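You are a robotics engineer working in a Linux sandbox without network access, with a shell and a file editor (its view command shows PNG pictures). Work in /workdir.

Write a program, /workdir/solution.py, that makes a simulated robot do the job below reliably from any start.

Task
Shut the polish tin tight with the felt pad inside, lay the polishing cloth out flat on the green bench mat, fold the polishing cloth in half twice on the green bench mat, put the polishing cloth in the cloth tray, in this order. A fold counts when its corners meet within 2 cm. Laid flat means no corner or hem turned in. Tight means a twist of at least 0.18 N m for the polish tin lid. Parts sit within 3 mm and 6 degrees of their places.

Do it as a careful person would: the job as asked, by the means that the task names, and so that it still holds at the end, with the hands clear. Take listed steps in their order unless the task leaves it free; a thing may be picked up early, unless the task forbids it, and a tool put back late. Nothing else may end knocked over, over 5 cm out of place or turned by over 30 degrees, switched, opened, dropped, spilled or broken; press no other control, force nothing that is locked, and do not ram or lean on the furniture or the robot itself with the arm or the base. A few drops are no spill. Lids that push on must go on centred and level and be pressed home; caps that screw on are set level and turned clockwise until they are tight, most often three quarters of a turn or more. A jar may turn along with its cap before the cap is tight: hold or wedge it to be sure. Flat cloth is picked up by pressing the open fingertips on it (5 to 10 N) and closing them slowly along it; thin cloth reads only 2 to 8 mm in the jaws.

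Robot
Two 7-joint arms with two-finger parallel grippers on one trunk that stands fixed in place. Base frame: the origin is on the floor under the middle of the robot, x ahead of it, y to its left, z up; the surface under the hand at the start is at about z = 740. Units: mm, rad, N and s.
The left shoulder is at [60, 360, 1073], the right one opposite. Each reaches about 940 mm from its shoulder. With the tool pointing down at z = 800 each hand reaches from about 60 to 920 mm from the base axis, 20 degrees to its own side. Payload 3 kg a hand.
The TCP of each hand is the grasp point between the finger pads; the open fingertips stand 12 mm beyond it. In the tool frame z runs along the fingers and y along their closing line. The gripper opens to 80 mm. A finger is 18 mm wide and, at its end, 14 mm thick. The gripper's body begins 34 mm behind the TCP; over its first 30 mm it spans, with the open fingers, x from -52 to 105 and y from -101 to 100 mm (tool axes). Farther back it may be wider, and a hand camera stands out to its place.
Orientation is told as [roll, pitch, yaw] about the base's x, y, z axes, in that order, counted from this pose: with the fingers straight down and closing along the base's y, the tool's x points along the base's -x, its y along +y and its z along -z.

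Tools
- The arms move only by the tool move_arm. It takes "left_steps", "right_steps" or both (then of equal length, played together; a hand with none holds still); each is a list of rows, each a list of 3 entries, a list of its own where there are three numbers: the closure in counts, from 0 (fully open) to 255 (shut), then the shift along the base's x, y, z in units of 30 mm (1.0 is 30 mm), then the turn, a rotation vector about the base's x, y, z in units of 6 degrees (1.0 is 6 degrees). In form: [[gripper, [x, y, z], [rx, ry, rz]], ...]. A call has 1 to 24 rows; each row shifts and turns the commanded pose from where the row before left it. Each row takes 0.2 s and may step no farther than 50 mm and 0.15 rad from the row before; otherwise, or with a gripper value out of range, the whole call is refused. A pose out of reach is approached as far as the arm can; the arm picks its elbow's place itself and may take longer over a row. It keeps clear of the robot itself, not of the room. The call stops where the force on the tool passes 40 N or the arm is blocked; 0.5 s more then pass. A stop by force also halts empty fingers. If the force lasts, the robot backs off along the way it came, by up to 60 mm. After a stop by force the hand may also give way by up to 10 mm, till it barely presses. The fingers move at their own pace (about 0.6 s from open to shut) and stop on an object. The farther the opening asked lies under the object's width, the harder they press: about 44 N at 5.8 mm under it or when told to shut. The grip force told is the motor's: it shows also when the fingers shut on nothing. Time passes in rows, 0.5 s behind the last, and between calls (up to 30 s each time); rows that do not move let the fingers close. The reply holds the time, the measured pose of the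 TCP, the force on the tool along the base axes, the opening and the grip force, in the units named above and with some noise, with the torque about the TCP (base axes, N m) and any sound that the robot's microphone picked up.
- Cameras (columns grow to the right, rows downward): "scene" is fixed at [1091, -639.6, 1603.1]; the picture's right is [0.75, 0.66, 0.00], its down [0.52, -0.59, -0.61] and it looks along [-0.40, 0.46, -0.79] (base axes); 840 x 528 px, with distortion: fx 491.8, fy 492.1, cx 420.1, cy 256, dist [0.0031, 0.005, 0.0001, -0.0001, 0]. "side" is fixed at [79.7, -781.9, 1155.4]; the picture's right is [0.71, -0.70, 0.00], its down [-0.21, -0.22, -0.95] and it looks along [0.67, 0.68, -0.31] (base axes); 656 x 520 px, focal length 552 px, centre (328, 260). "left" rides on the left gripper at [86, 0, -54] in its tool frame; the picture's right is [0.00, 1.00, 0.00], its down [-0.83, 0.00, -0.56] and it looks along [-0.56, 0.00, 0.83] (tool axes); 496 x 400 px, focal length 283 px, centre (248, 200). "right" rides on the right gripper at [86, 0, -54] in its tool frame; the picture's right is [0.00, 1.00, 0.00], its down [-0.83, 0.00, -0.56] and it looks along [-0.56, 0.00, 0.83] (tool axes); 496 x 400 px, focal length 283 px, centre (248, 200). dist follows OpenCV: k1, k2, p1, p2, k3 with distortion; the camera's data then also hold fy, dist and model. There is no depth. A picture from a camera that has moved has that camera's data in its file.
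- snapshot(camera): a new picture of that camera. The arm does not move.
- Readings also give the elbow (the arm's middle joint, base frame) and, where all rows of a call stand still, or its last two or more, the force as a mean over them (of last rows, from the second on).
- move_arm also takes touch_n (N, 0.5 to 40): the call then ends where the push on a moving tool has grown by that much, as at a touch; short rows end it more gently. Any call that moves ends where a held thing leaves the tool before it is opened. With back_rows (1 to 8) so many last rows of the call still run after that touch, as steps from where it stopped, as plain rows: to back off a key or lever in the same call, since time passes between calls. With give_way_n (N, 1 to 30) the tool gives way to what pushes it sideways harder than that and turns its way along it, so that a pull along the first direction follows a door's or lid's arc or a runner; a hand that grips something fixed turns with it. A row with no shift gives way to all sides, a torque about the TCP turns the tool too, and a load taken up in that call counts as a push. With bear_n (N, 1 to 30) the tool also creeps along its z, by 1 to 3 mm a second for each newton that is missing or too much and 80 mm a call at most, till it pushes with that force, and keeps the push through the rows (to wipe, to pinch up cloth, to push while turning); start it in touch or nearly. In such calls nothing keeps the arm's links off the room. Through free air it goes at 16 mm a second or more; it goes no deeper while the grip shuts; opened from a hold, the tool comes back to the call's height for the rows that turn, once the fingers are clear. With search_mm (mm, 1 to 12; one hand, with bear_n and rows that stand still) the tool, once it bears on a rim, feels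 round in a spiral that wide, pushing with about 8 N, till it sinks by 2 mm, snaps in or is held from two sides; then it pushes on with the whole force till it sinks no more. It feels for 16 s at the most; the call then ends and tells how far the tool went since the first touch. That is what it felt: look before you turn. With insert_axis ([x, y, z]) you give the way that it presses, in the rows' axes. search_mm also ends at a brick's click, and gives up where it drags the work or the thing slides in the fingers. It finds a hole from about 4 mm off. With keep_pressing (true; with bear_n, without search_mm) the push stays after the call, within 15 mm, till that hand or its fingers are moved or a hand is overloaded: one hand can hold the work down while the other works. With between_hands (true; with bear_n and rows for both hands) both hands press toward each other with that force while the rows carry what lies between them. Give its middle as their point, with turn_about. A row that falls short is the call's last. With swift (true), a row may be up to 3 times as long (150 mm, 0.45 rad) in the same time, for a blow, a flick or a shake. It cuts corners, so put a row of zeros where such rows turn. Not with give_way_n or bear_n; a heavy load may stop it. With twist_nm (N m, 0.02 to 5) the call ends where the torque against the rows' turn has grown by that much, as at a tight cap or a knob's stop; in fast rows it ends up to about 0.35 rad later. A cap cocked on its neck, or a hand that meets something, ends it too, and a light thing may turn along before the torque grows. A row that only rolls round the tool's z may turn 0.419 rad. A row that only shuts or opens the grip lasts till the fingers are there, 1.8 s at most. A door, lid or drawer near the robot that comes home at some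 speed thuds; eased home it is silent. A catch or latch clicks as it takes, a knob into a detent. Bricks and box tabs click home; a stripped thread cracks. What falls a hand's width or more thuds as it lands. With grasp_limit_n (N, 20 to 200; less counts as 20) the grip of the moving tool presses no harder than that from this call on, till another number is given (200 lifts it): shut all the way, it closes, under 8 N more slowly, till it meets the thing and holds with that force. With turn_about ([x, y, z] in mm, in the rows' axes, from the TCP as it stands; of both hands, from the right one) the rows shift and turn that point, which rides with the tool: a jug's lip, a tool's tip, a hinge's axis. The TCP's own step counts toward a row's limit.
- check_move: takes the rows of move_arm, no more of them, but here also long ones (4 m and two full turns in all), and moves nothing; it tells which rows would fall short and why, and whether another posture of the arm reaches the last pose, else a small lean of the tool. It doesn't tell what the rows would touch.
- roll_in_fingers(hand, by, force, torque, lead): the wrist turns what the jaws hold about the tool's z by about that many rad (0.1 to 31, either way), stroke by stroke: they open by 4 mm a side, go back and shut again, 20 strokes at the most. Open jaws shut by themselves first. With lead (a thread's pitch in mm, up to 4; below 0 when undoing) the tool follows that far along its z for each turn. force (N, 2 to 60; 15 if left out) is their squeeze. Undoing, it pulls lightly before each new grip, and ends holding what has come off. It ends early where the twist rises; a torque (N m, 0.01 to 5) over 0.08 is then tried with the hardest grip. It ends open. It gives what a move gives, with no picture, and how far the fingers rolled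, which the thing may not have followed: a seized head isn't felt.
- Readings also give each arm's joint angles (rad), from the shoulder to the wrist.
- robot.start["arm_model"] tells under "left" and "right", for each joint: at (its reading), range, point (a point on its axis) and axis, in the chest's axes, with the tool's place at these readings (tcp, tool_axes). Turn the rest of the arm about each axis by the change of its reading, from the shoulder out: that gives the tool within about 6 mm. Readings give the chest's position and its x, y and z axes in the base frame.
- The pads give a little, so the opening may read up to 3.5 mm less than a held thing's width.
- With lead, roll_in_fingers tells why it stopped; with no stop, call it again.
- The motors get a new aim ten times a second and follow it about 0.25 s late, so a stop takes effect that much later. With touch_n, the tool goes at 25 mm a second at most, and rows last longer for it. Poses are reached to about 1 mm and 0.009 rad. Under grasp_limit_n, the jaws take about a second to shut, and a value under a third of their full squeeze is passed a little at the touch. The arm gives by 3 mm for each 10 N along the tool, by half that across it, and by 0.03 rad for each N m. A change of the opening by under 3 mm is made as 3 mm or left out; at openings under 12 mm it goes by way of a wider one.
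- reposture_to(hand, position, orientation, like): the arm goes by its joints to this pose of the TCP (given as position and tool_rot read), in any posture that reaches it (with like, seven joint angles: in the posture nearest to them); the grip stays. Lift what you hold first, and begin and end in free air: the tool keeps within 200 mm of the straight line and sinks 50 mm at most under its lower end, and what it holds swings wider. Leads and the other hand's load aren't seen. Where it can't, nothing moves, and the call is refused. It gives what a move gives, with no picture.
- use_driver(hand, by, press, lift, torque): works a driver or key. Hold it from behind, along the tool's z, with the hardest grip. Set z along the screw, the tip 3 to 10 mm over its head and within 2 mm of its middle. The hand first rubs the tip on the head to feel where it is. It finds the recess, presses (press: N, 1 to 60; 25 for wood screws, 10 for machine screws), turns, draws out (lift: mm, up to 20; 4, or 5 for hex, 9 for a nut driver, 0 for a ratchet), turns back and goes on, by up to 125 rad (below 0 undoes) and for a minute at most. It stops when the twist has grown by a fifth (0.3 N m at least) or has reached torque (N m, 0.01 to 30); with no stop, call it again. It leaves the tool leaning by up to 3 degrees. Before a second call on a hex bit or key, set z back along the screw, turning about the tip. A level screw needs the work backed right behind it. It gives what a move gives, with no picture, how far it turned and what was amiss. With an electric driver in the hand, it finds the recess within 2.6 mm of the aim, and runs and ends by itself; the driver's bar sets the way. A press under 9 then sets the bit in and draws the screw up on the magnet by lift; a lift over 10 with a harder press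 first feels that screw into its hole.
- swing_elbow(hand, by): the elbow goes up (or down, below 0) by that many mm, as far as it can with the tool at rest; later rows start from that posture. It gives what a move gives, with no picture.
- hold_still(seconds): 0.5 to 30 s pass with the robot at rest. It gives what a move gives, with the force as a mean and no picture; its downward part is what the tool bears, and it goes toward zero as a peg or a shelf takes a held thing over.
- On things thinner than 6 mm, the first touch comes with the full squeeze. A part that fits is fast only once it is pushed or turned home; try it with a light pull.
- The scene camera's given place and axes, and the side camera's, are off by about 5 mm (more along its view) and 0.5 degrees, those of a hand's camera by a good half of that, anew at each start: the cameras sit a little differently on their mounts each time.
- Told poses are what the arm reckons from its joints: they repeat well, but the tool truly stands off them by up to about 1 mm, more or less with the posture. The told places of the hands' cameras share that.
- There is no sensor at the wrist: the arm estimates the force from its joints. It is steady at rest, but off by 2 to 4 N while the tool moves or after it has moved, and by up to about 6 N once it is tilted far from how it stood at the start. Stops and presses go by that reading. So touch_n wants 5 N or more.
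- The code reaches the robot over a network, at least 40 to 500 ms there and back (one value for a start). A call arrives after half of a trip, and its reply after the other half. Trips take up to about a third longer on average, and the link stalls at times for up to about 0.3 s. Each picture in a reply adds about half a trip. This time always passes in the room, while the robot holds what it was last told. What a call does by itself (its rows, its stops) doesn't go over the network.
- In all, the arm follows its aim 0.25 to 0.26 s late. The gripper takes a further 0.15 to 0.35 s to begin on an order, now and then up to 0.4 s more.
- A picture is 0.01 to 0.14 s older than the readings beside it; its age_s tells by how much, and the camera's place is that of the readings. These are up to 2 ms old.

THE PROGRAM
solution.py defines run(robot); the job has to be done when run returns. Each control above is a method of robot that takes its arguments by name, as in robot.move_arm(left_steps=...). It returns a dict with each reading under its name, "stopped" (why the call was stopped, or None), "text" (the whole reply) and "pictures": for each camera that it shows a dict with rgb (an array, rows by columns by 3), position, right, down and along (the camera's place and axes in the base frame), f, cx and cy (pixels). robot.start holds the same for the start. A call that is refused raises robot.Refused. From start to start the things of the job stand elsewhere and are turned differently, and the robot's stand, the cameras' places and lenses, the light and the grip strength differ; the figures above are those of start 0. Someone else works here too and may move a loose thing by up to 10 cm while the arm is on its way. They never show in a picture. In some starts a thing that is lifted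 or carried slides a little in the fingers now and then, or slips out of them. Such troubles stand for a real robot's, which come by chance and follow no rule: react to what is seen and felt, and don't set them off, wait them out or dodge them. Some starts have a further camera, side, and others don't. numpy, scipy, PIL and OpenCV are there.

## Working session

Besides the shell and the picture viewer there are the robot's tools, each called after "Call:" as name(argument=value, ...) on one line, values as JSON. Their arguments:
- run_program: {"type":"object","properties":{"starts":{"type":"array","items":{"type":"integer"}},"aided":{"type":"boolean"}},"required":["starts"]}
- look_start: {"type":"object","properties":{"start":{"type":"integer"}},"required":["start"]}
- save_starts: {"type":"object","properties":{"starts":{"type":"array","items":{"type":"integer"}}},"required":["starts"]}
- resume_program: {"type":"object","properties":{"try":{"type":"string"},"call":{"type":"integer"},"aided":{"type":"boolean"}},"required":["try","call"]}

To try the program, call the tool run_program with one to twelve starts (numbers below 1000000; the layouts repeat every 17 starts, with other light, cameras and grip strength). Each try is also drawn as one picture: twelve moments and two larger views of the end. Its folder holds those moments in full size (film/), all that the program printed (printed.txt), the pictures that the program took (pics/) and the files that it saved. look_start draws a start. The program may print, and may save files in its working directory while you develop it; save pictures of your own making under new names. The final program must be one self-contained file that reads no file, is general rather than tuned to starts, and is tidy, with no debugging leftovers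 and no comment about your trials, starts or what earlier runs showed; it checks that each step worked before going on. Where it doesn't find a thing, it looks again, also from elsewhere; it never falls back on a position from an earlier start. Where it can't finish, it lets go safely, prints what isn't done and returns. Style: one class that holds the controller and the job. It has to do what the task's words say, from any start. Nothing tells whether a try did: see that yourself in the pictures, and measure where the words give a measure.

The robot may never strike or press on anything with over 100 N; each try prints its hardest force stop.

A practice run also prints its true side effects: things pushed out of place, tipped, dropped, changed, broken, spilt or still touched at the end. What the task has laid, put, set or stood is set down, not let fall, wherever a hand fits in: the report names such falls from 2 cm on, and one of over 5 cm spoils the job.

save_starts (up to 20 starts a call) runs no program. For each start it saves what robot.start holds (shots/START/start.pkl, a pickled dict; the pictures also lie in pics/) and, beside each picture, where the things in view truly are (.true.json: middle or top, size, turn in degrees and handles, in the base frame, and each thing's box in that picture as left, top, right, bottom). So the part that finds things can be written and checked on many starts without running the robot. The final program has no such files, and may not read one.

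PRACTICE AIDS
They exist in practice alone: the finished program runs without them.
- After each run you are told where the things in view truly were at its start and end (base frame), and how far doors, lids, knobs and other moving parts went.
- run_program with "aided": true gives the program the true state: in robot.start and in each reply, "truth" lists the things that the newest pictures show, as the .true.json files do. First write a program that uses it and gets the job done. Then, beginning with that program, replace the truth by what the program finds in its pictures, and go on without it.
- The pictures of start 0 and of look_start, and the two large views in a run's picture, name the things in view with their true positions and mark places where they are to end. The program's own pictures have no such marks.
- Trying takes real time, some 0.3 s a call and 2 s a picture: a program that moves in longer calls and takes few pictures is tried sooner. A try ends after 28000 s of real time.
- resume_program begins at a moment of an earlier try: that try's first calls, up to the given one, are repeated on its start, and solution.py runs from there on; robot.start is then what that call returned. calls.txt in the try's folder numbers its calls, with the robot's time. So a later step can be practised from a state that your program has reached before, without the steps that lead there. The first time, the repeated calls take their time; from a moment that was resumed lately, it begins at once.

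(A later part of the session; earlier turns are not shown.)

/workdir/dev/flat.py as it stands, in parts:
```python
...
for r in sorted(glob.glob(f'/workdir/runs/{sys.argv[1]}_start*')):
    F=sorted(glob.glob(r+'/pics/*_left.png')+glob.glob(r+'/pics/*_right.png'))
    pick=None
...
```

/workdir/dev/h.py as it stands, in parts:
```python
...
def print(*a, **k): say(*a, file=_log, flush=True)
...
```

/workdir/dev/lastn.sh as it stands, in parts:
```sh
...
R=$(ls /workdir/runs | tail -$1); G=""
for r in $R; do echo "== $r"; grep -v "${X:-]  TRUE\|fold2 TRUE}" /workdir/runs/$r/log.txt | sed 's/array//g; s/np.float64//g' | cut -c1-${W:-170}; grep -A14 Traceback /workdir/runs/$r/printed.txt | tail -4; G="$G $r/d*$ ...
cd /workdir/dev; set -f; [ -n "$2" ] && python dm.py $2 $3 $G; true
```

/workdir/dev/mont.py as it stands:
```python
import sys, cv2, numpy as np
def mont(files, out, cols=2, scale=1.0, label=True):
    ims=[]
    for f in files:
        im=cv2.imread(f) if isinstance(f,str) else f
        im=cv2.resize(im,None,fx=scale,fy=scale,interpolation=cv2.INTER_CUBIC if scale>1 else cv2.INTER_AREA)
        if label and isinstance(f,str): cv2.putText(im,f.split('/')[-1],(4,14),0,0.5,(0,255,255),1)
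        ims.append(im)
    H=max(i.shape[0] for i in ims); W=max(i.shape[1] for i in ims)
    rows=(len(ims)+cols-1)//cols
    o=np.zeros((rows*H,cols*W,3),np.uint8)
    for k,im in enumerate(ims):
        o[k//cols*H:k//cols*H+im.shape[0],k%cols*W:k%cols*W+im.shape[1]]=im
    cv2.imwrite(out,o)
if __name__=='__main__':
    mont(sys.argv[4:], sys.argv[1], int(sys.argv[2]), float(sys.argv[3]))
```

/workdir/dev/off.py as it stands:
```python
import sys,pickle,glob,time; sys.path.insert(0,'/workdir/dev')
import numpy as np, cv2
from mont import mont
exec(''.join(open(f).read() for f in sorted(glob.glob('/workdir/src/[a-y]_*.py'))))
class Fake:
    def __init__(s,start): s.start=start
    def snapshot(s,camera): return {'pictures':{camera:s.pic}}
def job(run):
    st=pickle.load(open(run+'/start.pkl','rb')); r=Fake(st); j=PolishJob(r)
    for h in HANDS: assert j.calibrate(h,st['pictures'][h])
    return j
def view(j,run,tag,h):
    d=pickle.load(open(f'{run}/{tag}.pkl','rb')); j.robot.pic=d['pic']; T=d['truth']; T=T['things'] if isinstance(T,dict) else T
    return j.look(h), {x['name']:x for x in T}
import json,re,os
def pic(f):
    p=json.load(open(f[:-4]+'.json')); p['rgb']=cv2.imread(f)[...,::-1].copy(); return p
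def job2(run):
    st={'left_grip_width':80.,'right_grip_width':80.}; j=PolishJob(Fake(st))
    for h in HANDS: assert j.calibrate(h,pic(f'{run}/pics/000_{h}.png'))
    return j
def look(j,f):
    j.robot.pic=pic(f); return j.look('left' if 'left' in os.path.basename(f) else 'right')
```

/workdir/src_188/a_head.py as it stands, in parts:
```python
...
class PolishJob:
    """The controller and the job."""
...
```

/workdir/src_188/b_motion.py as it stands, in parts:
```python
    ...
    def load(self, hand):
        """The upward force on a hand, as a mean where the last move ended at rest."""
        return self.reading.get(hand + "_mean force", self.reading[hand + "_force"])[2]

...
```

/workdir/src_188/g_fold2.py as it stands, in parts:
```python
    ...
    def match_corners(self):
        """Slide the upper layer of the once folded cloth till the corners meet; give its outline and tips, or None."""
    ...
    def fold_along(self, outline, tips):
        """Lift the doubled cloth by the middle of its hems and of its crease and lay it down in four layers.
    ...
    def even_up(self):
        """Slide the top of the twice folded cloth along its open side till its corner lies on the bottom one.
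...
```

```bash
cd /workdir; cmp solution.py fallback_188.py && echo same; cat src/c_camera.py src/d_tin.py | grep -v -E '^\s*print\("  '
```

```text
same
    # --------------------------------------------------------------- cameras

    def calibrate(self, hand, picture):
        """Find a hand camera's mount error and colour cast from the fingers' dark pads and grey metal."""
        share = np.linspace(0.15, 0.85, 12)[:, None]
        half = self.width(hand) / 2
        edges = []
        for side in (-1, 1):
            outer, inner = side * (half + 8.6), side * (half + 7.3)
            for start, end in (([9, outer, 11.5], [9, outer, -7]), ([9, inner, -7], [-9, inner, -7])):
                edges.append(np.array(start) * (1 - share) + np.array(end) * share)
        points = np.vstack(edges) - CAMERA_PLACE
        sides = np.sign(points[:, 1])
        centre = np.array([picture["cx"], picture["cy"]]) - 0.5

        def pixels(shift, turn=STILL):
            seen = (points - shift) @ Rotation.from_rotvec(turn).as_matrix() @ CAMERA_AXES.T
            return centre + picture["f"] * seen[..., :2] / seen[..., 2:]

        def slope(image, spots):
            return map_coordinates(cv2.Sobel(image, cv2.CV_32F, 1, 0), [spots[..., 1], spots[..., 0]], order=1)

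        grey = cv2.GaussianBlur(picture["rgb"].astype(np.float32).mean(2), (0, 0), 0.8)
        shifts = np.array(list(itertools.product(np.arange(-12.0, 12.1, 0.8), repeat=3)))
        contrast = slope(cv2.GaussianBlur(np.log(grey + 10), (0, 0), 1.5), pixels(shifts[:, None])) * sides
        shift = shifts[np.sqrt(contrast.clip(0)).mean(1).argmax()]
        found = pixels(shift)
        across = np.arange(-4.0, 4.1, 0.25)
        profile = slope(grey, found[:, None] + np.outer(across, [1, 0])) * sides[:, None]
        weight = (profile - 0.5 * profile.max(1, keepdims=True)).clip(1e-9)
        found[:, 0] += weight @ across / weight.sum(1)

        def misfit(error):
            model = pixels(error[:3], error[3:]).reshape(4, -1, 2)
            normals = np.array([unit(edge[-1] - edge[0])[::-1] * [1, -1] for edge in model])
            distances = ((found.reshape(model.shape) - model) * normals[:, None]).sum(2)
            return np.r_[distances.ravel(), error[:3] / 3.0, error[3:] / 0.005]

        fit = least_squares(misfit, np.r_[shift, STILL], loss="soft_l1", x_scale=[1, 1, 1, 0.01, 0.01, 0.01])
        if np.median(np.abs(fit.fun[:-6])) > 0.5:
            return False
        columns, rows = np.round(found + np.outer(sides, [6, 0])).astype(int).T
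        metal = picture["rgb"][rows, columns].mean(0)
        self.mount[hand], self.white[hand] = fit.x, metal / metal.mean()
        return True

    def look(self, hand):
        """A new picture of a hand's camera, with the camera's place and axes corrected."""
        picture = self.robot.snapshot(camera=hand)["pictures"][hand]
        tool = np.array([picture["right"], picture["down"], picture["along"]]).T @ CAMERA_AXES
        error = self.mount[hand]
        return {"rgb": (picture["rgb"] / self.white[hand]).astype(np.float32),
                "place": np.array(picture["position"]) + tool @ error[:3],
                "axes": CAMERA_AXES @ Rotation.from_rotvec(error[3:]).as_matrix().T @ tool.T,
                "centre": np.array([picture["cx"], picture["cy"]]) - 0.5,
                "focal": picture["f"]}

    @staticmethod
    def colours(view, spots, z):
        """The colours seen at a 2-d array of level spots at a height; NaN where the picture doesn't reach."""
        seen = (np.dstack([spots, np.full(spots.shape[:2], z)]) - view["place"]) @ view["axes"].T
        pixels = (view["centre"] + view["focal"] * seen[..., :2] / seen[..., 2:].clip(1.0)).astype(np.float32)
        return cv2.remap(view["rgb"], pixels[..., 0], pixels[..., 1], cv2.INTER_LINEAR,
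                         borderValue=(np.nan,) * 3)

    def plan_view(self, view, low, high, z):
        """The picture as seen from above at 1 mm a pixel: columns are x and rows are y, from the low corner on."""
        spots = np.dstack(np.meshgrid(np.arange(low[0], high[0]), np.arange(low[1], high[1])))
        return self.colours(view, spots, z)

    @staticmethod
    def painted(rgb, colour):
        red, green, blue = np.moveaxis(np.nan_to_num(rgb), -1, 0)
        if colour == "yellow":
            return (red > 1.02 * green) & (blue < 0.85 * green)
        if colour == "green":
            return (green > 1.15 * red + 2) & (green > 1.05 * blue)
        return (blue > 1.6 * red + 8) & (blue > 1.15 * green)

    @staticmethod
    def outline(mask, low):
        """The outline of the largest patch of a plan view's mask, or None."""
        mask = cv2.medianBlur(mask.astype(np.uint8), 3)
        contours = cv2.findContours(mask, cv2.RETR_EXTERNAL, cv2.CHAIN_APPROX_NONE)[0]
        largest = max(contours, key=cv2.contourArea, default=None)
        if largest is None or cv2.contourArea(largest) < 2500:
            return None
        return (largest[:, 0] + low).astype(np.float32)

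    # --------------------------------------------------------------- the tin

    @staticmethod
    def tone(disc, rgb):
        """What sets a disc off from the bench: its brightness or, for the tin's mouth, its warm colour."""
        if disc.warm:
            return np.log((rgb[..., 0] + 10.0) / (rgb[..., 2] + 10.0))
        return np.log(rgb.mean(2) + 10.0)

    def fit_circle(self, view, disc, centre):
        """The centre and radius of a bright top's edge nearest to a guess, and the share of it that is clear."""
        ways, radius = np.array([heading(angle) for angle in range(0, 360, 5)]), disc.radius
        for span in (3.0, 1.6):
            radii = radius + np.arange(-span, span + 0.01, 0.1)
            shade = self.tone(disc, self.colours(view, centre + ways[:, None] * radii[:, None], disc.top))
            fall = np.nan_to_num(-np.gradient(gaussian_filter1d(shade, 3.0, axis=1), 0.1, axis=1))
            weight = (fall - 0.6 * fall.max(1, keepdims=True)).clip(1e-9)
            points = centre + ways * (weight @ radii / weight.sum(1))[:, None]
            fit = least_squares(lambda circle: np.linalg.norm(points - circle[:2], axis=1) - circle[2],
                                [*centre, radius], loss="cauchy", f_scale=0.3)
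            centre, radius = fit.x[:2], fit.x[2]
        return centre, radius, np.mean((np.abs(fit.fun) < 0.8) & (fall.max(1) > 0.05))

    def circles(self, view, disc, spot, reach):
        """Fits of the few places near a spot that look most like a disc's top."""
        low, high = np.round(spot - reach - disc.radius), spot + reach + disc.radius
        shade = self.tone(disc, self.plan_view(view, low, high, disc.top))
        slopes = np.nan_to_num(np.dstack(np.gradient(cv2.GaussianBlur(shade, (0, 0), 1.0))[::-1]))
        score = sum(np.roll(np.tanh(slopes @ way.astype(np.float32) / -0.06),
                            -np.round(disc.radius * way[::-1]).astype(int), (0, 1))
                    for way in map(heading, range(0, 360, 10)))
        peaks = np.argwhere((score == maximum_filter(score, 25)) & (score > 10.0))
        return [self.fit_circle(view, disc, peak[::-1] + low) for peak in peaks[np.argsort(-score[tuple(peaks.T)])][:4]]

    def discs_seen(self, disc, spot, reach, slack=0.0):
        """The centres near a spot where the last picture shows a disc of the right size."""
        fits = sorted(self.circles(self.view, disc, spot, reach), key=lambda fit: -fit[2])
        return [centre for centre, radius, share in fits
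                if abs(radius - disc.radius) < 1.1 + 2.0 * slack and share > disc.clear - slack
                and (disc not in (PAD, LID) or self.tin is None or np.linalg.norm(centre - self.tin) > 40.0)]

    def search(self, disc, last):
        """Yield where a disc may be: first where it was last, then what is seen from several places beside the mat."""
        if last is not None:
            yield last
        beside = np.array([self.mat[:, 0].mean(), self.mat[1, 1] + 130.0])
        for offset in ((0, 0), (-90, -60), (90, -60), (0, 120)):
            spot = beside + offset
            self.move({"left": [(at(spot - [75, 0], 1000.0), tool_axes(0, -10), None)]}, settle=2)
            self.view = self.look("left")
            self.neighbours = self.discs_seen(PAD, spot, 210.0, 0.15) + self.discs_seen(TIN, spot, 210.0, 0.15)
            yield from self.discs_seen(disc, spot, 210.0, 0.15)

    def clearance(self, spot, own):
        """How far a spot is from the nearest of the round things, leaving out the one at its own place."""
        return min([np.linalg.norm(spot - other) for other in self.neighbours if np.linalg.norm(own - other) > 25.0],
                   default=np.inf)

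    def free_yaw(self, centre):
        """The yaw that keeps the open fingers round a centre clear of its neighbours."""
        def room(yaw):
            return min(85.0, *(self.clearance(centre + side * heading(yaw + 90.0), centre) for side in (-50.0, 50.0)))
        return max((0, -20, 20, -40, 40, -60, 60, -80, 80), key=room)

    def locate(self, disc, last=None, yaw=None):
        """Bring the left hand beside a disc and give its centre as seen from close by."""
        for guess in self.search(disc, last):
            for _ in range(3):
                turn = self.free_yaw(guess) if yaw is None else yaw
                spot = at(guess + 48.0 * heading(turn), HOVER_Z)
                self.move({"left": [(spot, self.lean_to_reach("left", spot, turn, 20)[1], None)]}, settle=2)
                self.view = self.look("left")
                seen = self.discs_seen(disc, guess, 100.0)
                if not seen:
                    break
                if np.linalg.norm(seen[0] - guess) < 12.0:
                    return seen[0]
                guess = seen[0]
        raise RuntimeError(f"the {disc.name} is not found")

    def holds(self, disc):
        return self.opening["left"] == 0.0 and abs(self.width("left") + 1.0 - 2.0 * disc.radius) < 5.0

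    def release(self, disc):
        self.move({"left": [(None, None, 2.0 * disc.radius + 11.0)]}, settle=2)
        self.move({"left": [(at(self.position("left"), HOVER_Z), None, None)]})
        self.move({"left": [(None, None, OPEN)]})

    def set_down(self, disc, place, axes):
        """Put a disc back on the bench, if it is still held, and lift the open hand."""
        if self.holds(disc):
            self.move({"left": [(at(self.position("left"), 812.0), None, None), (at(place, 812.0), axes, None),
                                (place + [0, 0, 12], axes, None)]}, step=20.0)
            self.move({"left": [(place, axes, None)]}, step=4.0, touch_n=8.0)
        self.release(disc)

    def take(self, disc, depth, grip):
        """Pick a disc off the bench, its top that far below the TCP, and give the pose it was taken in.

        A disc beyond the upright hand's reach is first set nearer.
        """
        for _ in range(7):
            centre = self.locate(disc)
            lean, axes = self.lean_to_reach("left", at(centre + [8, 0], disc.top), most=26)
            axes = axes if lean else tool_axes(self.yaw("left"))
            place = at(centre - 8.0 * axes[:2, 2], disc.top + depth + FINGER_HALF_WIDTH * np.sin(np.radians(lean)))
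            opening = min(2.0 * disc.radius + 20.0, OPEN)
            if (self.move({"left": [(at(place, HOVER_Z), axes, opening), (at(place, 785.0), axes, opening)]})
                    and self.move({"left": [(place, axes, opening)]}, step=10.0, settle=2, touch_n=12.0)):
                self.move({"left": [(None, None, 0.0)]}, settle=2, grasp_limit_n=grip)
            if not (self.holds(disc) and self.move({"left": [(at(place, 805.0), axes, None)]}, step=12.0)):
                self.release(disc)
            elif lean:
                outward = bearing(centre - SHOULDER["left"][:2])
                spots = [SHOULDER["left"][:2] + 770.0 * heading(outward + turn) for turn in (0, 3, -3, 6, -6, 9, 12)]
                spot = max(spots, key=lambda spot: min(self.clearance(spot, centre), spot[1] - self.mat[1, 1] + 50, 90))
                self.set_down(disc, at(spot, place[2]), axes)
            else:
                return place, axes
        raise RuntimeError(f"the {disc.name} can't be picked up")

    def touch_tin(self, disc, touch_z):
        """Lower a held disc over the tin till the hand feels it; give how much too high that was, or None."""
        yaw = self.yaw("left")
        for _ in range(3):
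            tin, axes = self.locate(TIN, self.tin, yaw), tool_axes(yaw)
            self.tin = tin
            self.move({"left": [(at(tin, HOVER_Z), axes, None), (at(tin, touch_z + 14.0), axes, None)]}, 20.0, 2)
            if self.holds(disc):
                self.move({"left": [(at(tin, touch_z - 6.0), axes, None)]}, step=2.0, touch_n=6.0)
            if not self.holds(disc):
                break
            if self.reading["stopped"]:
                return self.position("left")[2] - touch_z
            self.move({"left": [(at(tin, HOVER_Z), axes, None)]}, step=12.0)
        return None

    def insert_pad(self):
        self.tin = self.locate(TIN)
        for _ in range(5):
            pose = self.take(PAD, 6.0, 20.0)
            excess = self.touch_tin(PAD, TIN.top + FINGERTIP)
            if excess is not None and excess < 2.5:
                self.rise(["left"], 2.5)
                self.release(PAD)
            else:
                self.set_down(PAD, *pose)
            tin = self.tin = self.locate(TIN, self.tin)
            red, green, _ = self.plan_view(self.view, tin - 10.0, tin + 10.0, PAD_IN_TIN.top).mean((0, 1))
            if red < 1.12 * green and self.discs_seen(PAD_IN_TIN, tin, 6.0):
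                return
        raise RuntimeError("the felt pad is not in the tin")

    def twist(self, angle, force, torque):
        """Press down and turn the left hand clockwise; give the angle turned and whether the torque ended it."""
        start, opening = self.yaw("left"), self.opening["left"]
        turn = [0.0, 0.0, -np.radians(angle) / 17]
        self.play({"left": [(opening, STILL, STILL)] * 7 + [(opening, STILL, turn)] * 17},
                  bear_n=force, twist_nm=torque)
        return start - self.yaw("left"), "torque" in (self.reading["stopped"] or "")

    def start_thread(self):
        """Press the held lid on the neck and turn it; give the angle turned if it sank with the thread, else 0."""
        for options in ({}, {"search_mm": 4.0}):
            self.play({"left": [(0.0, STILL, STILL)] * 10}, bear_n=12.0, **options)
            if self.position("left")[2] < NECK_Z + 1.5:
                break
        height, turned = self.position("left")[2], 0.0
        for _ in range(4):
            if turned < 90.0 and self.holds(LID):
                turned += self.twist(self.yaw("left") + 190.0, 10.0, 0.25)[0]
        threaded = self.holds(LID) and turned >= 90.0 and height - self.position("left")[2] > turned / 180.0
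        return turned if threaded else 0.0

    def seat_lid(self):
        """Start the lid on the tin's thread and let it go; give the angle turned."""
        for _ in range(5):
            place, axes = self.take(LID, 3.0, 200.0)
            yaw = self.yaw("left")
            turned = self.touch_tin(LID, NECK_Z) is not None and self.start_thread()
            self.rise(["left"], 0.3 * max(self.reading["left_force"][2], 0.0))
            if turned:
                self.tin = self.position("left")[:2]
                self.release(LID)
                self.move({"left": [(None, tool_axes(self.yaw("left") / 2), None)]})
                return turned
            self.move({"left": [(None, tool_axes(turn), None) for turn in np.linspace(self.yaw("left"), yaw, 3)]})
            self.set_down(LID, place, axes)
        raise RuntimeError("the lid is not on the tin")

    def tighten_lid(self, turned):
        """Turn the lid tight with the fingertips pressed on its top.

        Pressed down with 30 N the tin bears about 0.3 N m before it turns along. The torque reading is rough,
        so the lid counts as tight only when it has stopped three strokes running, or seven short of a full turn.
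        """
        stops = 0
        for _ in range(20):
            self.tin = self.locate(LID_ON_TIN, self.tin, 0.0)
            if stops >= (3 if turned > 350.0 else 7):
                return
            self.move({"left": [(at(self.tin, 812.0), tool_axes(), 34.0), (at(self.tin, 798.0), None, None)]}, settle=2)
            angle, stopped = self.twist(34.0 if stops or turned > 350.0 else 120.0, 30.0, 0.23)
            turned += angle
            stops = 0 if not stopped else stops + 1 if angle < 20.0 else 1
            self.rise(["left"], 30.0)
        raise RuntimeError("the lid is not tight")

    def shut_tin(self):
        self.insert_pad()
        self.tighten_lid(self.seat_lid())
```

```bash
cd /workdir; python - <<'E'
import numpy as np, itertools
R={202:[[681,-331,750],[679,-334,746],[690,-329,747],[685,-329,748]],
203:[[676,-333,750],[679,-336,746],[687,-332,746],[683,-330,748]],
204:[[684,-329,750],[677,-333,745],[697,-330,746],[698,-327,748]],
205:[[685,-329,750],[676,-336,746],[687,-331,747],[683,-329,748]],
206:[[684,-337,750],[674,-336,746],[678,-330,746],[694,-334,748]],
207:[[682,-335,750],[678,-335,746],[684,-332,747],[695,-331,749]],
208:[[681,-329,750],[682,-333,746],[696,-332,747],[689,-327,748]],
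209:[[699,-322,750],[696,-331,746],[708,-329,747],[704,-324,748]],
210:[[678,-331,750],[679,-339,745],[684,-340,747],[680,-334,749]],
211:[[682,-330,750],[679,-333,747],[701,-329,746],[692,-327,748]],
212:[[679,-328,750],[681,-335,745],[688,-337,747],[683,-332,748]],
213:[[680,-331,750],[679,-332,745],[689,-332,747],[693,-329,748]]}
for k,P in R.items():
    P=np.array(P,float); d=lambda i,j: np.linalg.norm(P[i]-P[j])
    print(k, round(max(d(i,j) for i,j in itertools.combinations(range(4),2)),1), 'AD %.1f BC %.1f | AB %.1f DC %.1f | AC %.1f BD %.1f'%(d(0,3),d(1,2),d(0,1),d(3,2),d(0,2),d(1,3)))
E
for r in runs/189_*; do echo $r "$(cat $r/printed.txt | head -5)"; done; cat dev/seq.py; ls runs/189_start211/pics | grep png | tail -22 | tr '\n' ' '; echo; ls runs/189_start204/pics | grep png | tail -22| tr '\n' ' '; echo; ls runs/189_start206/pics | grep png | tail -22| tr '\n' ' '; python dev/flat.py 189; cp v/m.png v/flat189.png; python dev/seq.py 14 runs/189_start204 runs/189_start206 runs/189_start211
```

```text
202 12.1 AD 4.9 BC 12.1 | AB 5.4 DC 5.1 | AC 9.7 BD 8.1
203 11.7 AD 7.9 BC 8.9 | AB 5.8 DC 4.9 | AC 11.7 BD 7.5
204 22.0 AD 14.3 BC 20.2 | AB 9.5 DC 3.7 | AC 13.6 BD 22.0
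205 12.1 AD 2.8 BC 12.1 | AB 12.1 DC 4.6 | AC 4.1 BD 10.1
206 20.2 AD 10.6 BC 7.2 | AB 10.8 DC 16.6 | AC 10.0 BD 20.2
207 17.7 AD 13.6 BC 6.8 | AB 5.7 DC 11.2 | AC 4.7 BD 17.7
208 15.6 AD 8.5 BC 14.1 | AB 5.7 DC 8.7 | AC 15.6 BD 9.4
209 12.2 AD 5.7 BC 12.2 | AB 10.3 DC 6.5 | AC 11.8 BD 10.8
210 11.2 AD 3.7 BC 5.5 | AB 9.5 DC 7.5 | AC 11.2 BD 6.5
211 22.4 AD 10.6 BC 22.4 | AB 5.2 DC 9.4 | AC 19.4 BD 14.4
212 13.1 AD 6.0 BC 7.5 | AB 8.8 DC 7.1 | AC 13.1 BD 4.7
213 14.6 AD 13.3 BC 10.2 | AB 5.2 DC 5.1 | AC 9.5 BD 14.6
runs/189_start202 
runs/189_start203 
runs/189_start204 
runs/189_start205 
runs/189_start206 
runs/189_start207 
runs/189_start208 
runs/189_start209 
runs/189_start210 
runs/189_start211 
runs/189_start212 
runs/189_start213 
from off import *
import sys
ims=[]
for r in sys.argv[2:]:
    F=sorted(glob.glob(f'/workdir/runs/{r}/pics/*.png'))[-int(sys.argv[1]):]
    for f in F:
        im=cv2.resize(cv2.imread(f),None,fx=0.64,fy=0.64,interpolation=cv2.INTER_AREA); cv2.putText(im,r[-3:]+' '+os.path.basename(f)[:-4],(4,14),0,0.5,(0,255,255),1); ims.append(im)
while len(ims)%6: ims.append(ims[0]*0)
cv2.imwrite('/workdir/v/m.png',np.vstack([np.hstack(ims[i:i+6]) for i in range(0,len(ims),6)]))
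143_right.png 149_right.png 155_right.png 157_left.png 158_right.png 173_right.png 175_left.png 176_right.png 182_right.png 184_left.png 185_right.png 187_left.png 210_right.png 212_left.png 218_right.png 220_left.png 222_right.png 224_right.png 240_right.png 242_right.png 247_right.png 249_right.png 
165_right.png 171_right.png 176_right.png 178_left.png 179_right.png 194_right.png 197_left.png 198_right.png 203_right.png 205_left.png 206_right.png 208_left.png 232_right.png 234_left.png 239_right.png 242_left.png 244_right.png 246_right.png 261_right.png 263_right.png 269_right.png 271_right.png 
177_right.png 183_right.png 188_right.png 194_right.png 199_right.png 202_left.png 203_right.png 217_right.png 219_left.png 220_right.png 226_right.png 228_left.png 229_right.png 231_left.png 255_right.png 258_left.png 260_right.png 262_right.png 277_right.png 279_right.png 285_right.png 287_right.png Traceback (most recent call last):
  File "/workdir/dev/seq.py", line 9, in <module>
    cv2.imwrite('/workdir/v/m.png',np.vstack([np.hstack(ims[i:i+6]) for i in range(0,len(ims),6)]))
                                   ~~~~~~~~~^^^^^^^^^^^^^^^^^^^^^^^^^^^^^^^^^^^^^^^^^^^^^^^^^^^^^^
    return _nx.concatenate(arrs, 0, dtype=dtype, casting=casting)
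           ~~~~~~~~~~~~~~~^^^^^^^^^^^^^^^^^^^^^^^^^^^^^^^^^^^^^^^
ValueError: need at least one array to concatenate
```

View /workdir/v/m.png

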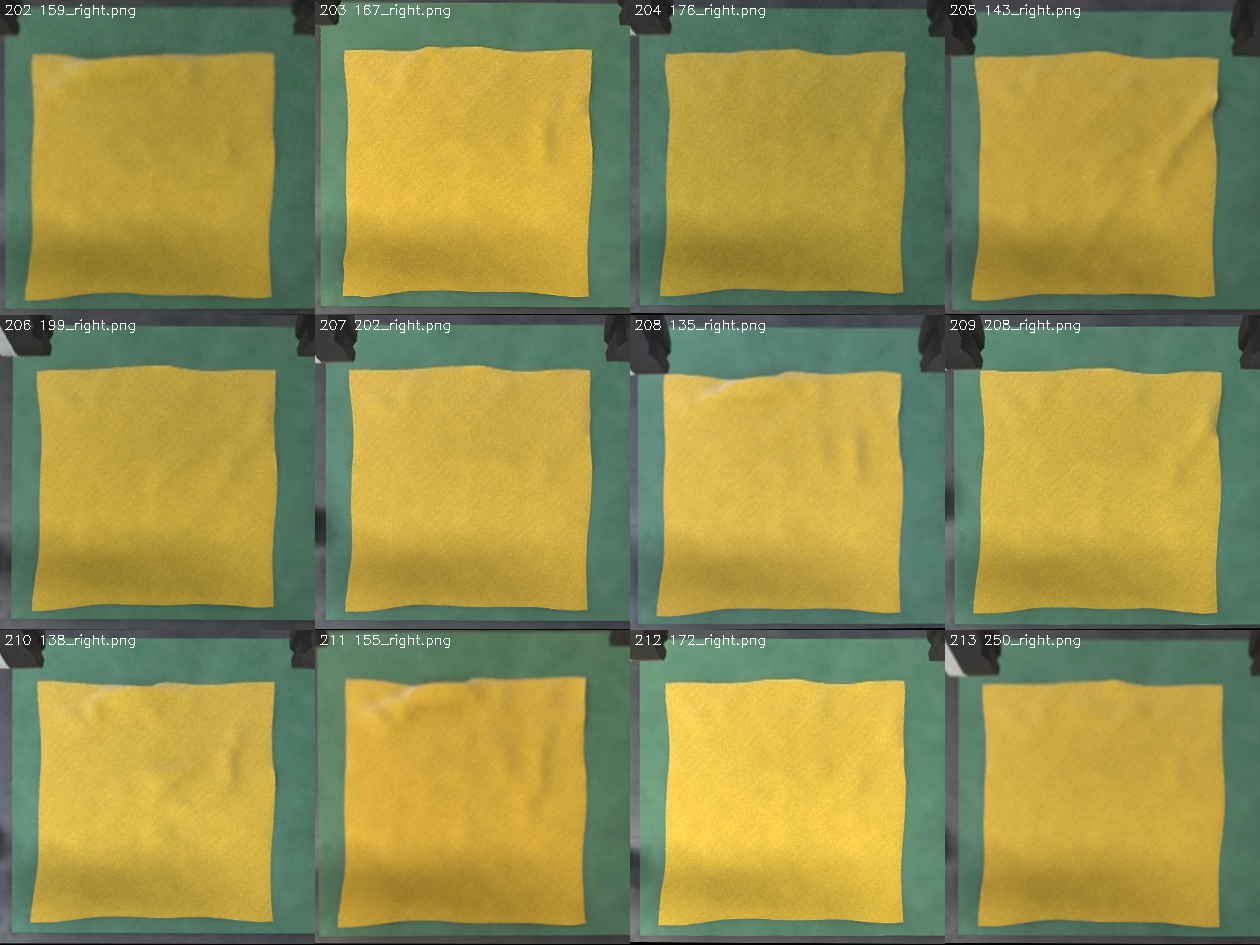

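View /workdir/v/flat189.png

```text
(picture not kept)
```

```bash
cd /workdir; cat dev/off.py | head -50; cat > dev/an.py <<'E'
from off import *
import sys,itertools
E
python dev/seq.py 14 189_start204 189_start206 189_start211
```

```text
import sys,pickle,glob,time; sys.path.insert(0,'/workdir/dev')
import numpy as np, cv2
from mont import mont
exec(''.join(open(f).read() for f in sorted(glob.glob('/workdir/src/[a-y]_*.py'))))
class Fake:
    def __init__(s,start): s.start=start
    def snapshot(s,camera): return {'pictures':{camera:s.pic}}
def job(run):
    st=pickle.load(open(run+'/start.pkl','rb')); r=Fake(st); j=PolishJob(r)
    for h in HANDS: assert j.calibrate(h,st['pictures'][h])
    return j
def view(j,run,tag,h):
    d=pickle.load(open(f'{run}/{tag}.pkl','rb')); j.robot.pic=d['pic']; T=d['truth']; T=T['things'] if isinstance(T,dict) else T
    return j.look(h), {x['name']:x for x in T}
import json,re,os
def pic(f):
    p=json.load(open(f[:-4]+'.json')); p['rgb']=cv2.imread(f)[...,::-1].copy(); return p
def job2(run):
    st={'left_grip_width':80.,'right_grip_width':80.}; j=PolishJob(Fake(st))
    for h in HANDS: assert j.calibrate(h,pic(f'{run}/pics/000_{h}.png'))
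    return j
def look(j,f):
    j.robot.pic=pic(f); return j.look('left' if 'left' in os.path.basename(f) else 'right')
```

View /workdir/v/m.png

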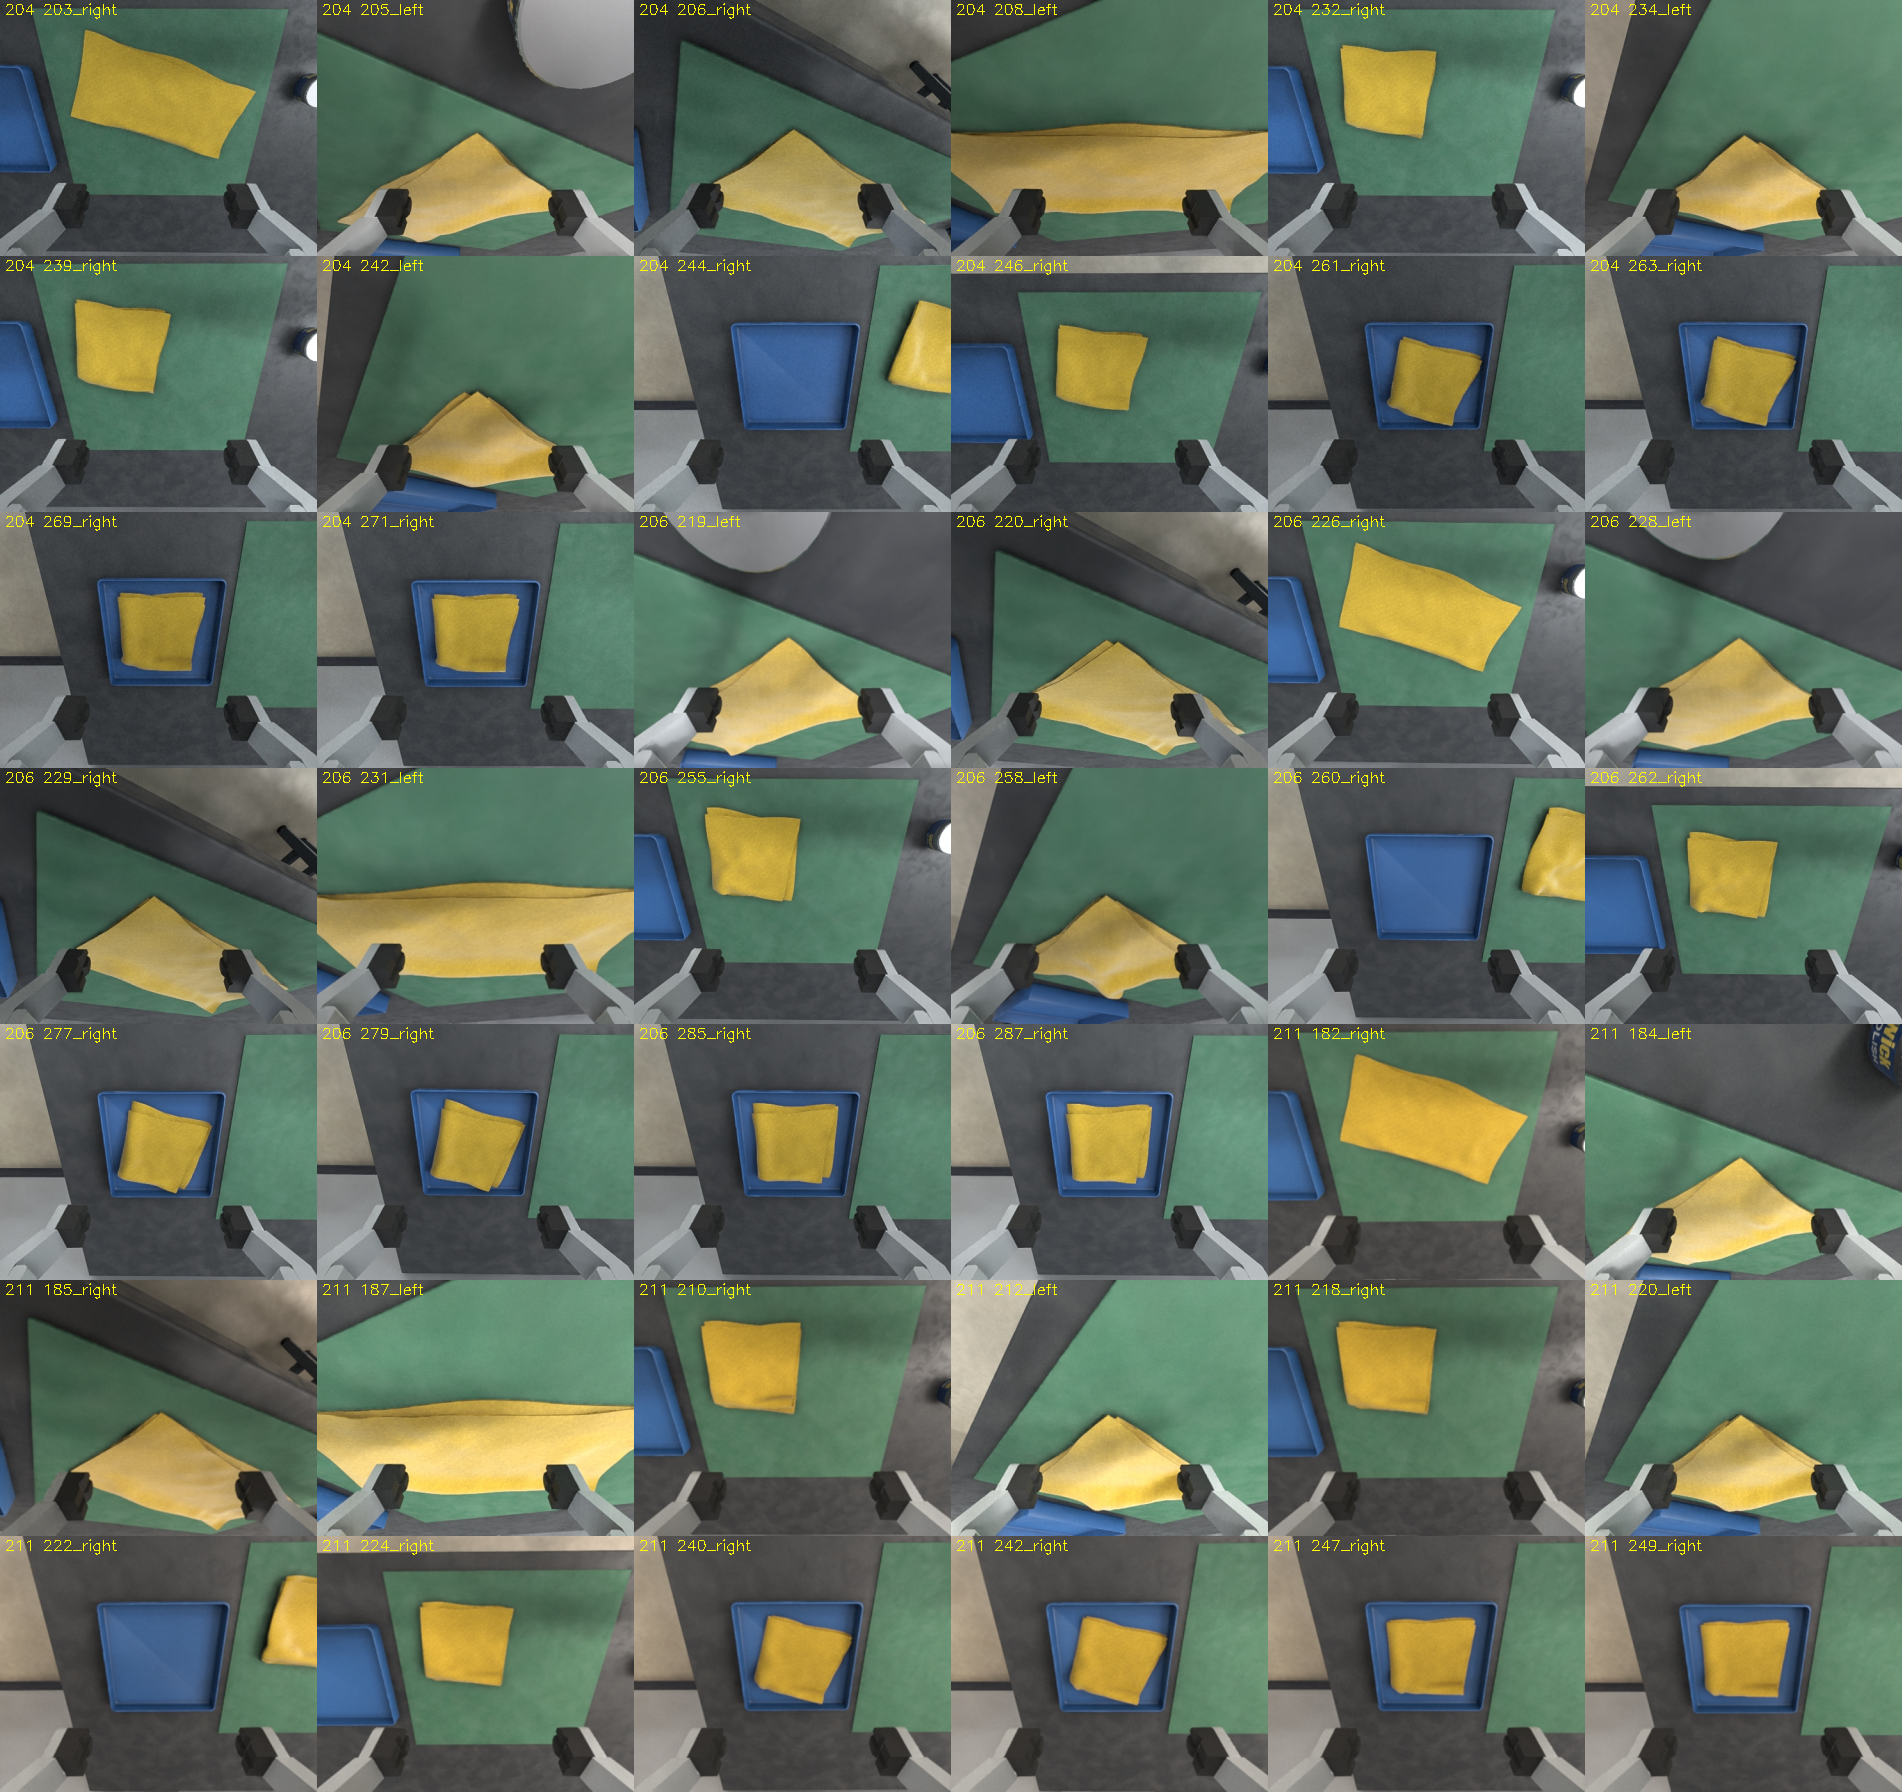

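```bash
cd /workdir; cat > dev/an.py <<'E'
from off import *
import io,contextlib
R={190:[[680,-333],[683,-333],[695,-330],[686,-328]],191:[[693,-330],[684,-335],[693,-333],[702,-331]],192:[[707,-316],[707,-323],[718,-324],[708,-317]],
193:[[684,-335],[678,-338],[687,-330],[682,-329]],194:[[681,-331],[675,-344],[685,-344],[685,-332]],195:[[686,-331],[679,-339],[682,-326],[684,-328]],
196:[[706,-311],[705,-318],[716,-318],[706,-313]],197:[[690,-321],[686,-332],[696,-320],[692,-318]],198:[[690,-331],[671,-335],[682,-327],[690,-330]],
199:[[683,-330],[680,-337],[694,-334],[684,-330]],200:[[690,-323],[692,-324],[700,-325],[705,-324]],201:[[693,-326],[696,-335],[706,-332],[700,-329]],
202:[[681,-331],[679,-334],[690,-329],[685,-329]],203:[[676,-333],[679,-336],[687,-332],[683,-330]],204:[[684,-329],[677,-333],[697,-330],[698,-327]],
205:[[685,-329],[676,-336],[687,-331],[683,-329]],206:[[684,-337],[674,-336],[678,-330],[694,-334]],207:[[682,-335],[678,-335],[684,-332],[695,-331]],
208:[[681,-329],[682,-333],[696,-332],[689,-327]],209:[[699,-322],[696,-331],[708,-329],[704,-324]],210:[[678,-331],[679,-339],[684,-340],[680,-334]],
211:[[682,-330],[679,-333],[701,-329],[692,-327]],212:[[679,-328],[681,-335],[688,-337],[683,-332]],213:[[680,-331],[679,-332],[689,-332],[693,-329]]}
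class Stop(Exception): pass
def one(r):
    F=sorted(glob.glob(r+'/pics/*_left.png')+glob.glob(r+'/pics/*_right.png'))
    for i,f in enumerate(F):
        c=json.load(open(f[:-4]+'.json'))
        if f.endswith('left.png') and i>5 and F[i-1].endswith('right.png') and F[min(i+1,len(F)-1)].endswith('right.png') and 940<c['position'][2]<975 and 150<c['position'][1]<260 and 700<c['position'][0]<790 and abs(c['right'][0])>0.9: k=i
    j=job2(r); j.mat=np.array([[555,-290.],[975,190]]); Q=F[k+2:]
    def nxt(h):
        f=Q.pop(0); assert f.endswith(h+'.png'),(f,h); j.robot.pic=pic(f); return PolishJob.look(j,h)
    j.look=nxt; j.move=lambda *a,**k:True; j.drag=lambda s,*a:print('  drag',{h:(b-a).round(0).tolist() for h,(a,b) in s.items()})
    j.lift_cloth=lambda *a:True; j.lay_over=lambda *a:True; j.smooth_off=lambda *a:None
    np.set_printoptions(precision=1,suppress=True,legacy='1.25')
    out=io.StringIO()
    with contextlib.redirect_stdout(out):
        try:
            d=j.match_corners(); j.fold_along(*d); j.even_up()
        except Exception as e: print('ERR',repr(e))
    P=np.array(R[int(r[-3:])]); 
    t=re.sub(r'(\d\.\d)\d+',r'\1',' |'.join(l.strip() for l in out.getvalue().splitlines() if not re.match(r'\s*(MID|rect)',l))).replace("'left'",'l').replace("'right'",'r').replace('np.float64','').replace('np.float32','')
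    return f'{r[-3:]} C-B {(P[2]-P[1])[0]:3d} D-A {(P[3]-P[0])[0]:3d} A-B {(P[0]-P[1])[0]:3d} :: {t}'
from multiprocessing import Pool
with Pool(6) as p:
    for l in p.map(one,sorted(glob.glob('/workdir/runs/18[89]_start*'))): print(l)
E
cd dev; timeout 200 python an.py
```

```text
190 C-B  12 D-A   6 A-B  -3 :: match aside 8.5 short {l: -0.0, r: -0.0} |drag {l: [-3.0, -10.0], r: [-3.0, -10.0]} |match aside 0.0 short {l: -0.0, r: -0.0} |edges [-10.7  14.8 -12.4  17. ] |even length 177.4 gap 0.0
191 C-B   9 D-A   9 A-B   9 :: match aside 7.2 short {l: -0.0, r: -0.0} |drag {l: [-3.0, -9.0], r: [-3.0, -9.0]} |match aside 0.0 short {l: -0.0, r: -3.0} |edges [-7.7 11.2 -9.2 15. ] |even length 186.0 gap 0.0 |drag {l: [13.0, -8.0]} |even length 172.5 gap 6.5
192 C-B  11 D-A   1 A-B   0 :: match aside 8.2 short {l: -0.0, r: -0.0} |drag {l: [-3.0, -9.0], r: [-3.0, -9.0]} |match aside 0.0 short {l: -0.0, r: -5.6} |edges [ -9.6  12.2 -11.1  15.2] |even length 185.5 gap 0.0 |drag {l: [12.0, -7.0]} |even length 174.3 gap 4.5
193 C-B   9 D-A  -2 A-B   6 :: match aside 7.5 short {l: -0.0, r: -0.0} |drag {l: [-3.0, -9.0], r: [-3.0, -9.0]} |match aside 0.0 short {l: -0.0, r: -6.3} |edges [ -8.5  12.2 -10.6  15.2] |even length 174.4 gap 7.0
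194 C-B  10 D-A   4 A-B   6 :: match aside 9.4 short {l: -0.1, r: -0.0} |drag {l: [-4.0, -10.0], r: [-4.0, -10.0]} |match aside 0.0 short {l: -0.0, r: -3.1} |edges [-7.3 11.8 -9.3 14.8] |even length 191.5 gap 0.0 |drag {l: [18.0, -10.0]} |even length 173.6 gap 8.0
195 C-B   3 D-A  -2 A-B   7 :: match aside 14.5 short {l: -0.0, r: -14.8} |drag {l: [-5.0, -15.0], r: [10.0, -18.0]} |match aside 0.0 short {l: -0.0, r: -0.0} |edges [-11.5  16.  -13.5  18.5] |even length 176.5 gap 23.2 |drag {l: [-21.0, 2.0]} |even length 169.8 gap 21.7 |drag {l: [-20.0, 2.0]} |even length 173.8 gap 9.7
196 C-B  11 D-A   0 A-B   1 :: match aside 10.7 short {l: -0.0, r: -0.0} |drag {l: [-4.0, -12.0], r: [-4.0, -12.0]} |match aside 0.0 short {l: -0.0, r: -6.1} |edges [ -8.3  13.  -10.5  16.5] |even length 185.7 gap 0.0 |drag {l: [12.0, -7.0]} |even length 175.1 gap 7.2
197 C-B  10 D-A   2 A-B   4 :: match aside 9.7 short {l: -0.0, r: -0.0} |drag {l: [-4.0, -11.0], r: [-4.0, -11.0]} |match aside 0.0 short {l: -0.0, r: -0.0} |edges [-6.8 14.  -8.9 17.2] |even length 175.0 gap 7.0
198 C-B  11 D-A   0 A-B  19 :: match aside 7.9 short {l: -3.9, r: -0.0} |drag {l: [-3.0, -9.0], r: [-3.0, -9.0]} |match aside 0.0 short {l: -0.0, r: -0.0} |edges [ -8.9  15.  -11.1  17.5] |even length 185.8 gap 0.0 |drag {l: [13.0, -7.0]} |even length 173.4 gap 5.0
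199 C-B  14 D-A   1 A-B   3 :: match aside 9.2 short {l: -0.0, r: -0.0} |drag {l: [-3.0, -10.0], r: [-3.0, -10.0]} |match aside 0.0 short {l: -0.0, r: -0.0} |edges [-11.6  14.8 -13.5  17.2] |even length 181.3 gap 0.0 |drag {l: [8.0, -5.0]} |even length 176.1 gap 7.0
200 C-B   8 D-A  15 A-B  -2 :: match aside 9.2 short {l: -0.0, r: -6.3} |drag {l: [-3.0, -10.0], r: [-3.0, -10.0]} |match aside 0.0 short {l: -0.0, r: -9.3} |edges [-7.  11.2 -8.8 14.5] |even length 175.6 gap 0.0
201 C-B  10 D-A   7 A-B  -3 :: match aside 9.2 short {l: -0.0, r: -5.5} |drag {l: [-3.0, -10.0], r: [-3.0, -10.0]} |match aside 0.0 short {l: -0.0, r: -4.3} |edges [ -7.4  13.  -10.3  16.8] |even length 180.5 gap 0.0 |drag {l: [8.0, -4.0]} |even length 175.0 gap 5.5
202 C-B  11 D-A   4 A-B   2 :: match aside 7.5 short {l: -1.9, r: -7.6} |drag {l: [-3.0, -9.0], r: [-3.0, -9.0]} |match aside 0.0 short {l: -0.0, r: -3.8} |edges [ -9.1  13.8 -11.9  16.8] |even length 173.5 gap 4.7
203 C-B   8 D-A   7 A-B  -3 :: match aside 8.4 short {l: -0.0, r: -0.0} |drag {l: [-3.0, -10.0], r: [-3.0, -10.0]} |match aside 0.0 short {l: -0.0, r: -3.1} |edges [-12.7  12.8 -13.8  16.2] |even length 176.1 gap 0.0
204 C-B  20 D-A  14 A-B   7 :: match aside 7.2 short {l: -0.6, r: -6.3} |drag {l: [-3.0, -9.0], r: [-3.0, -9.0]} |match aside 0.0 short {l: -0.0, r: -4.3} |edges [ -9.   11.5 -10.5  14.5] |even length 183.5 gap 0.0 |drag {l: [10.0, -6.0]} |even length 177.2 gap 7.5
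205 C-B  11 D-A  -2 A-B   9 :: match aside 6.9 short {l: -0.1, r: -0.0} |drag {l: [-3.0, -8.0], r: [-3.0, -8.0]} |match aside 0.0 short {l: -0.0, r: -1.9} |edges [-12.4  14.  -14.3  17. ] |even length 185.9 gap 0.0 |drag {l: [13.0, -7.0]} |even length 176.8 gap 7.7
206 C-B   4 D-A  10 A-B  10 :: match aside 9.2 short {l: -0.8, r: -0.0} |drag {l: [-4.0, -10.0], r: [-4.0, -10.0]} |match aside 0.0 short {l: -0.0, r: -0.7} |edges [ -8.9  13.5 -11.7  16.8] |even length 175.4 gap 0.0
207 C-B   6 D-A  13 A-B   4 :: match aside 8.2 short {l: -0.1, r: -0.0} |drag {l: [-3.0, -9.0], r: [-3.0, -9.0]} |match aside 0.0 short {l: -0.0, r: -1.2} |edges [ -8.5  12.8 -10.1  16. ] |even length 180.0 gap 0.0 |drag {l: [7.0, -4.0]} |even length 176.6 gap 4.0
208 C-B  14 D-A   8 A-B  -1 :: match aside 7.2 short {l: -2.7, r: -6.0} |drag {l: [-3.0, -9.0], r: [-3.0, -9.0]} |match aside 0.0 short {l: -0.0, r: -5.0} |edges [ -9.8  12.  -11.4  15.5] |even length 176.7 gap 0.0
209 C-B  12 D-A   5 A-B   3 :: match aside 9.2 short {l: -0.0, r: -0.0} |drag {l: [-3.0, -10.0], r: [-3.0, -10.0]} |match aside 0.0 short {l: -0.0, r: -1.2} |edges [ -8.8  14.2 -11.   17.2] |even length 181.2 gap 0.0 |drag {l: [8.0, -5.0]} |even length 171.8 gap 3.2
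210 C-B   5 D-A   2 A-B  -1 :: match aside 7.5 short {l: -0.0, r: -0.0} |drag {l: [-3.0, -9.0], r: [-3.0, -9.0]} |match aside 2.7 short {l: -0.0, r: -0.0} |edges [-10.5  13.5 -13.2  16.8] |even length 185.3 gap 0.0 |drag {l: [12.0, -7.0]} |even length 174.0 gap 7.2
211 C-B  22 D-A  10 A-B   3 :: match aside 7.2 short {l: -1.3, r: -0.0} |drag {l: [-3.0, -9.0], r: [-3.0, -9.0]} |match aside 0.0 short {l: -0.0, r: -0.0} |edges [-10.   15.  -12.8  17.5] |even length 181.6 gap 0.0 |drag {l: [9.0, -4.0]} |even length 173.5 gap 0.0
212 C-B   7 D-A   4 A-B  -2 :: match aside 10.2 short {l: -0.0, r: -0.0} |drag {l: [-4.0, -11.0], r: [-4.0, -11.0]} |match aside 0.0 short {l: -0.0, r: -0.0} |edges [-11.8  12.8 -13.8  17. ] |even length 184.7 gap 0.0 |drag {l: [12.0, -6.0]} |even length 172.8 gap 0.0
213 C-B  10 D-A  13 A-B   1 :: match aside 7.0 short {l: -1.3, r: -0.0} |drag {l: [-3.0, -8.0], r: [-3.0, -8.0]} |match aside 0.0 short {l: -0.0, r: -6.2} |edges [-7.4 12.2 -8.8 14.8] |even length 177.0 gap 3.2
```

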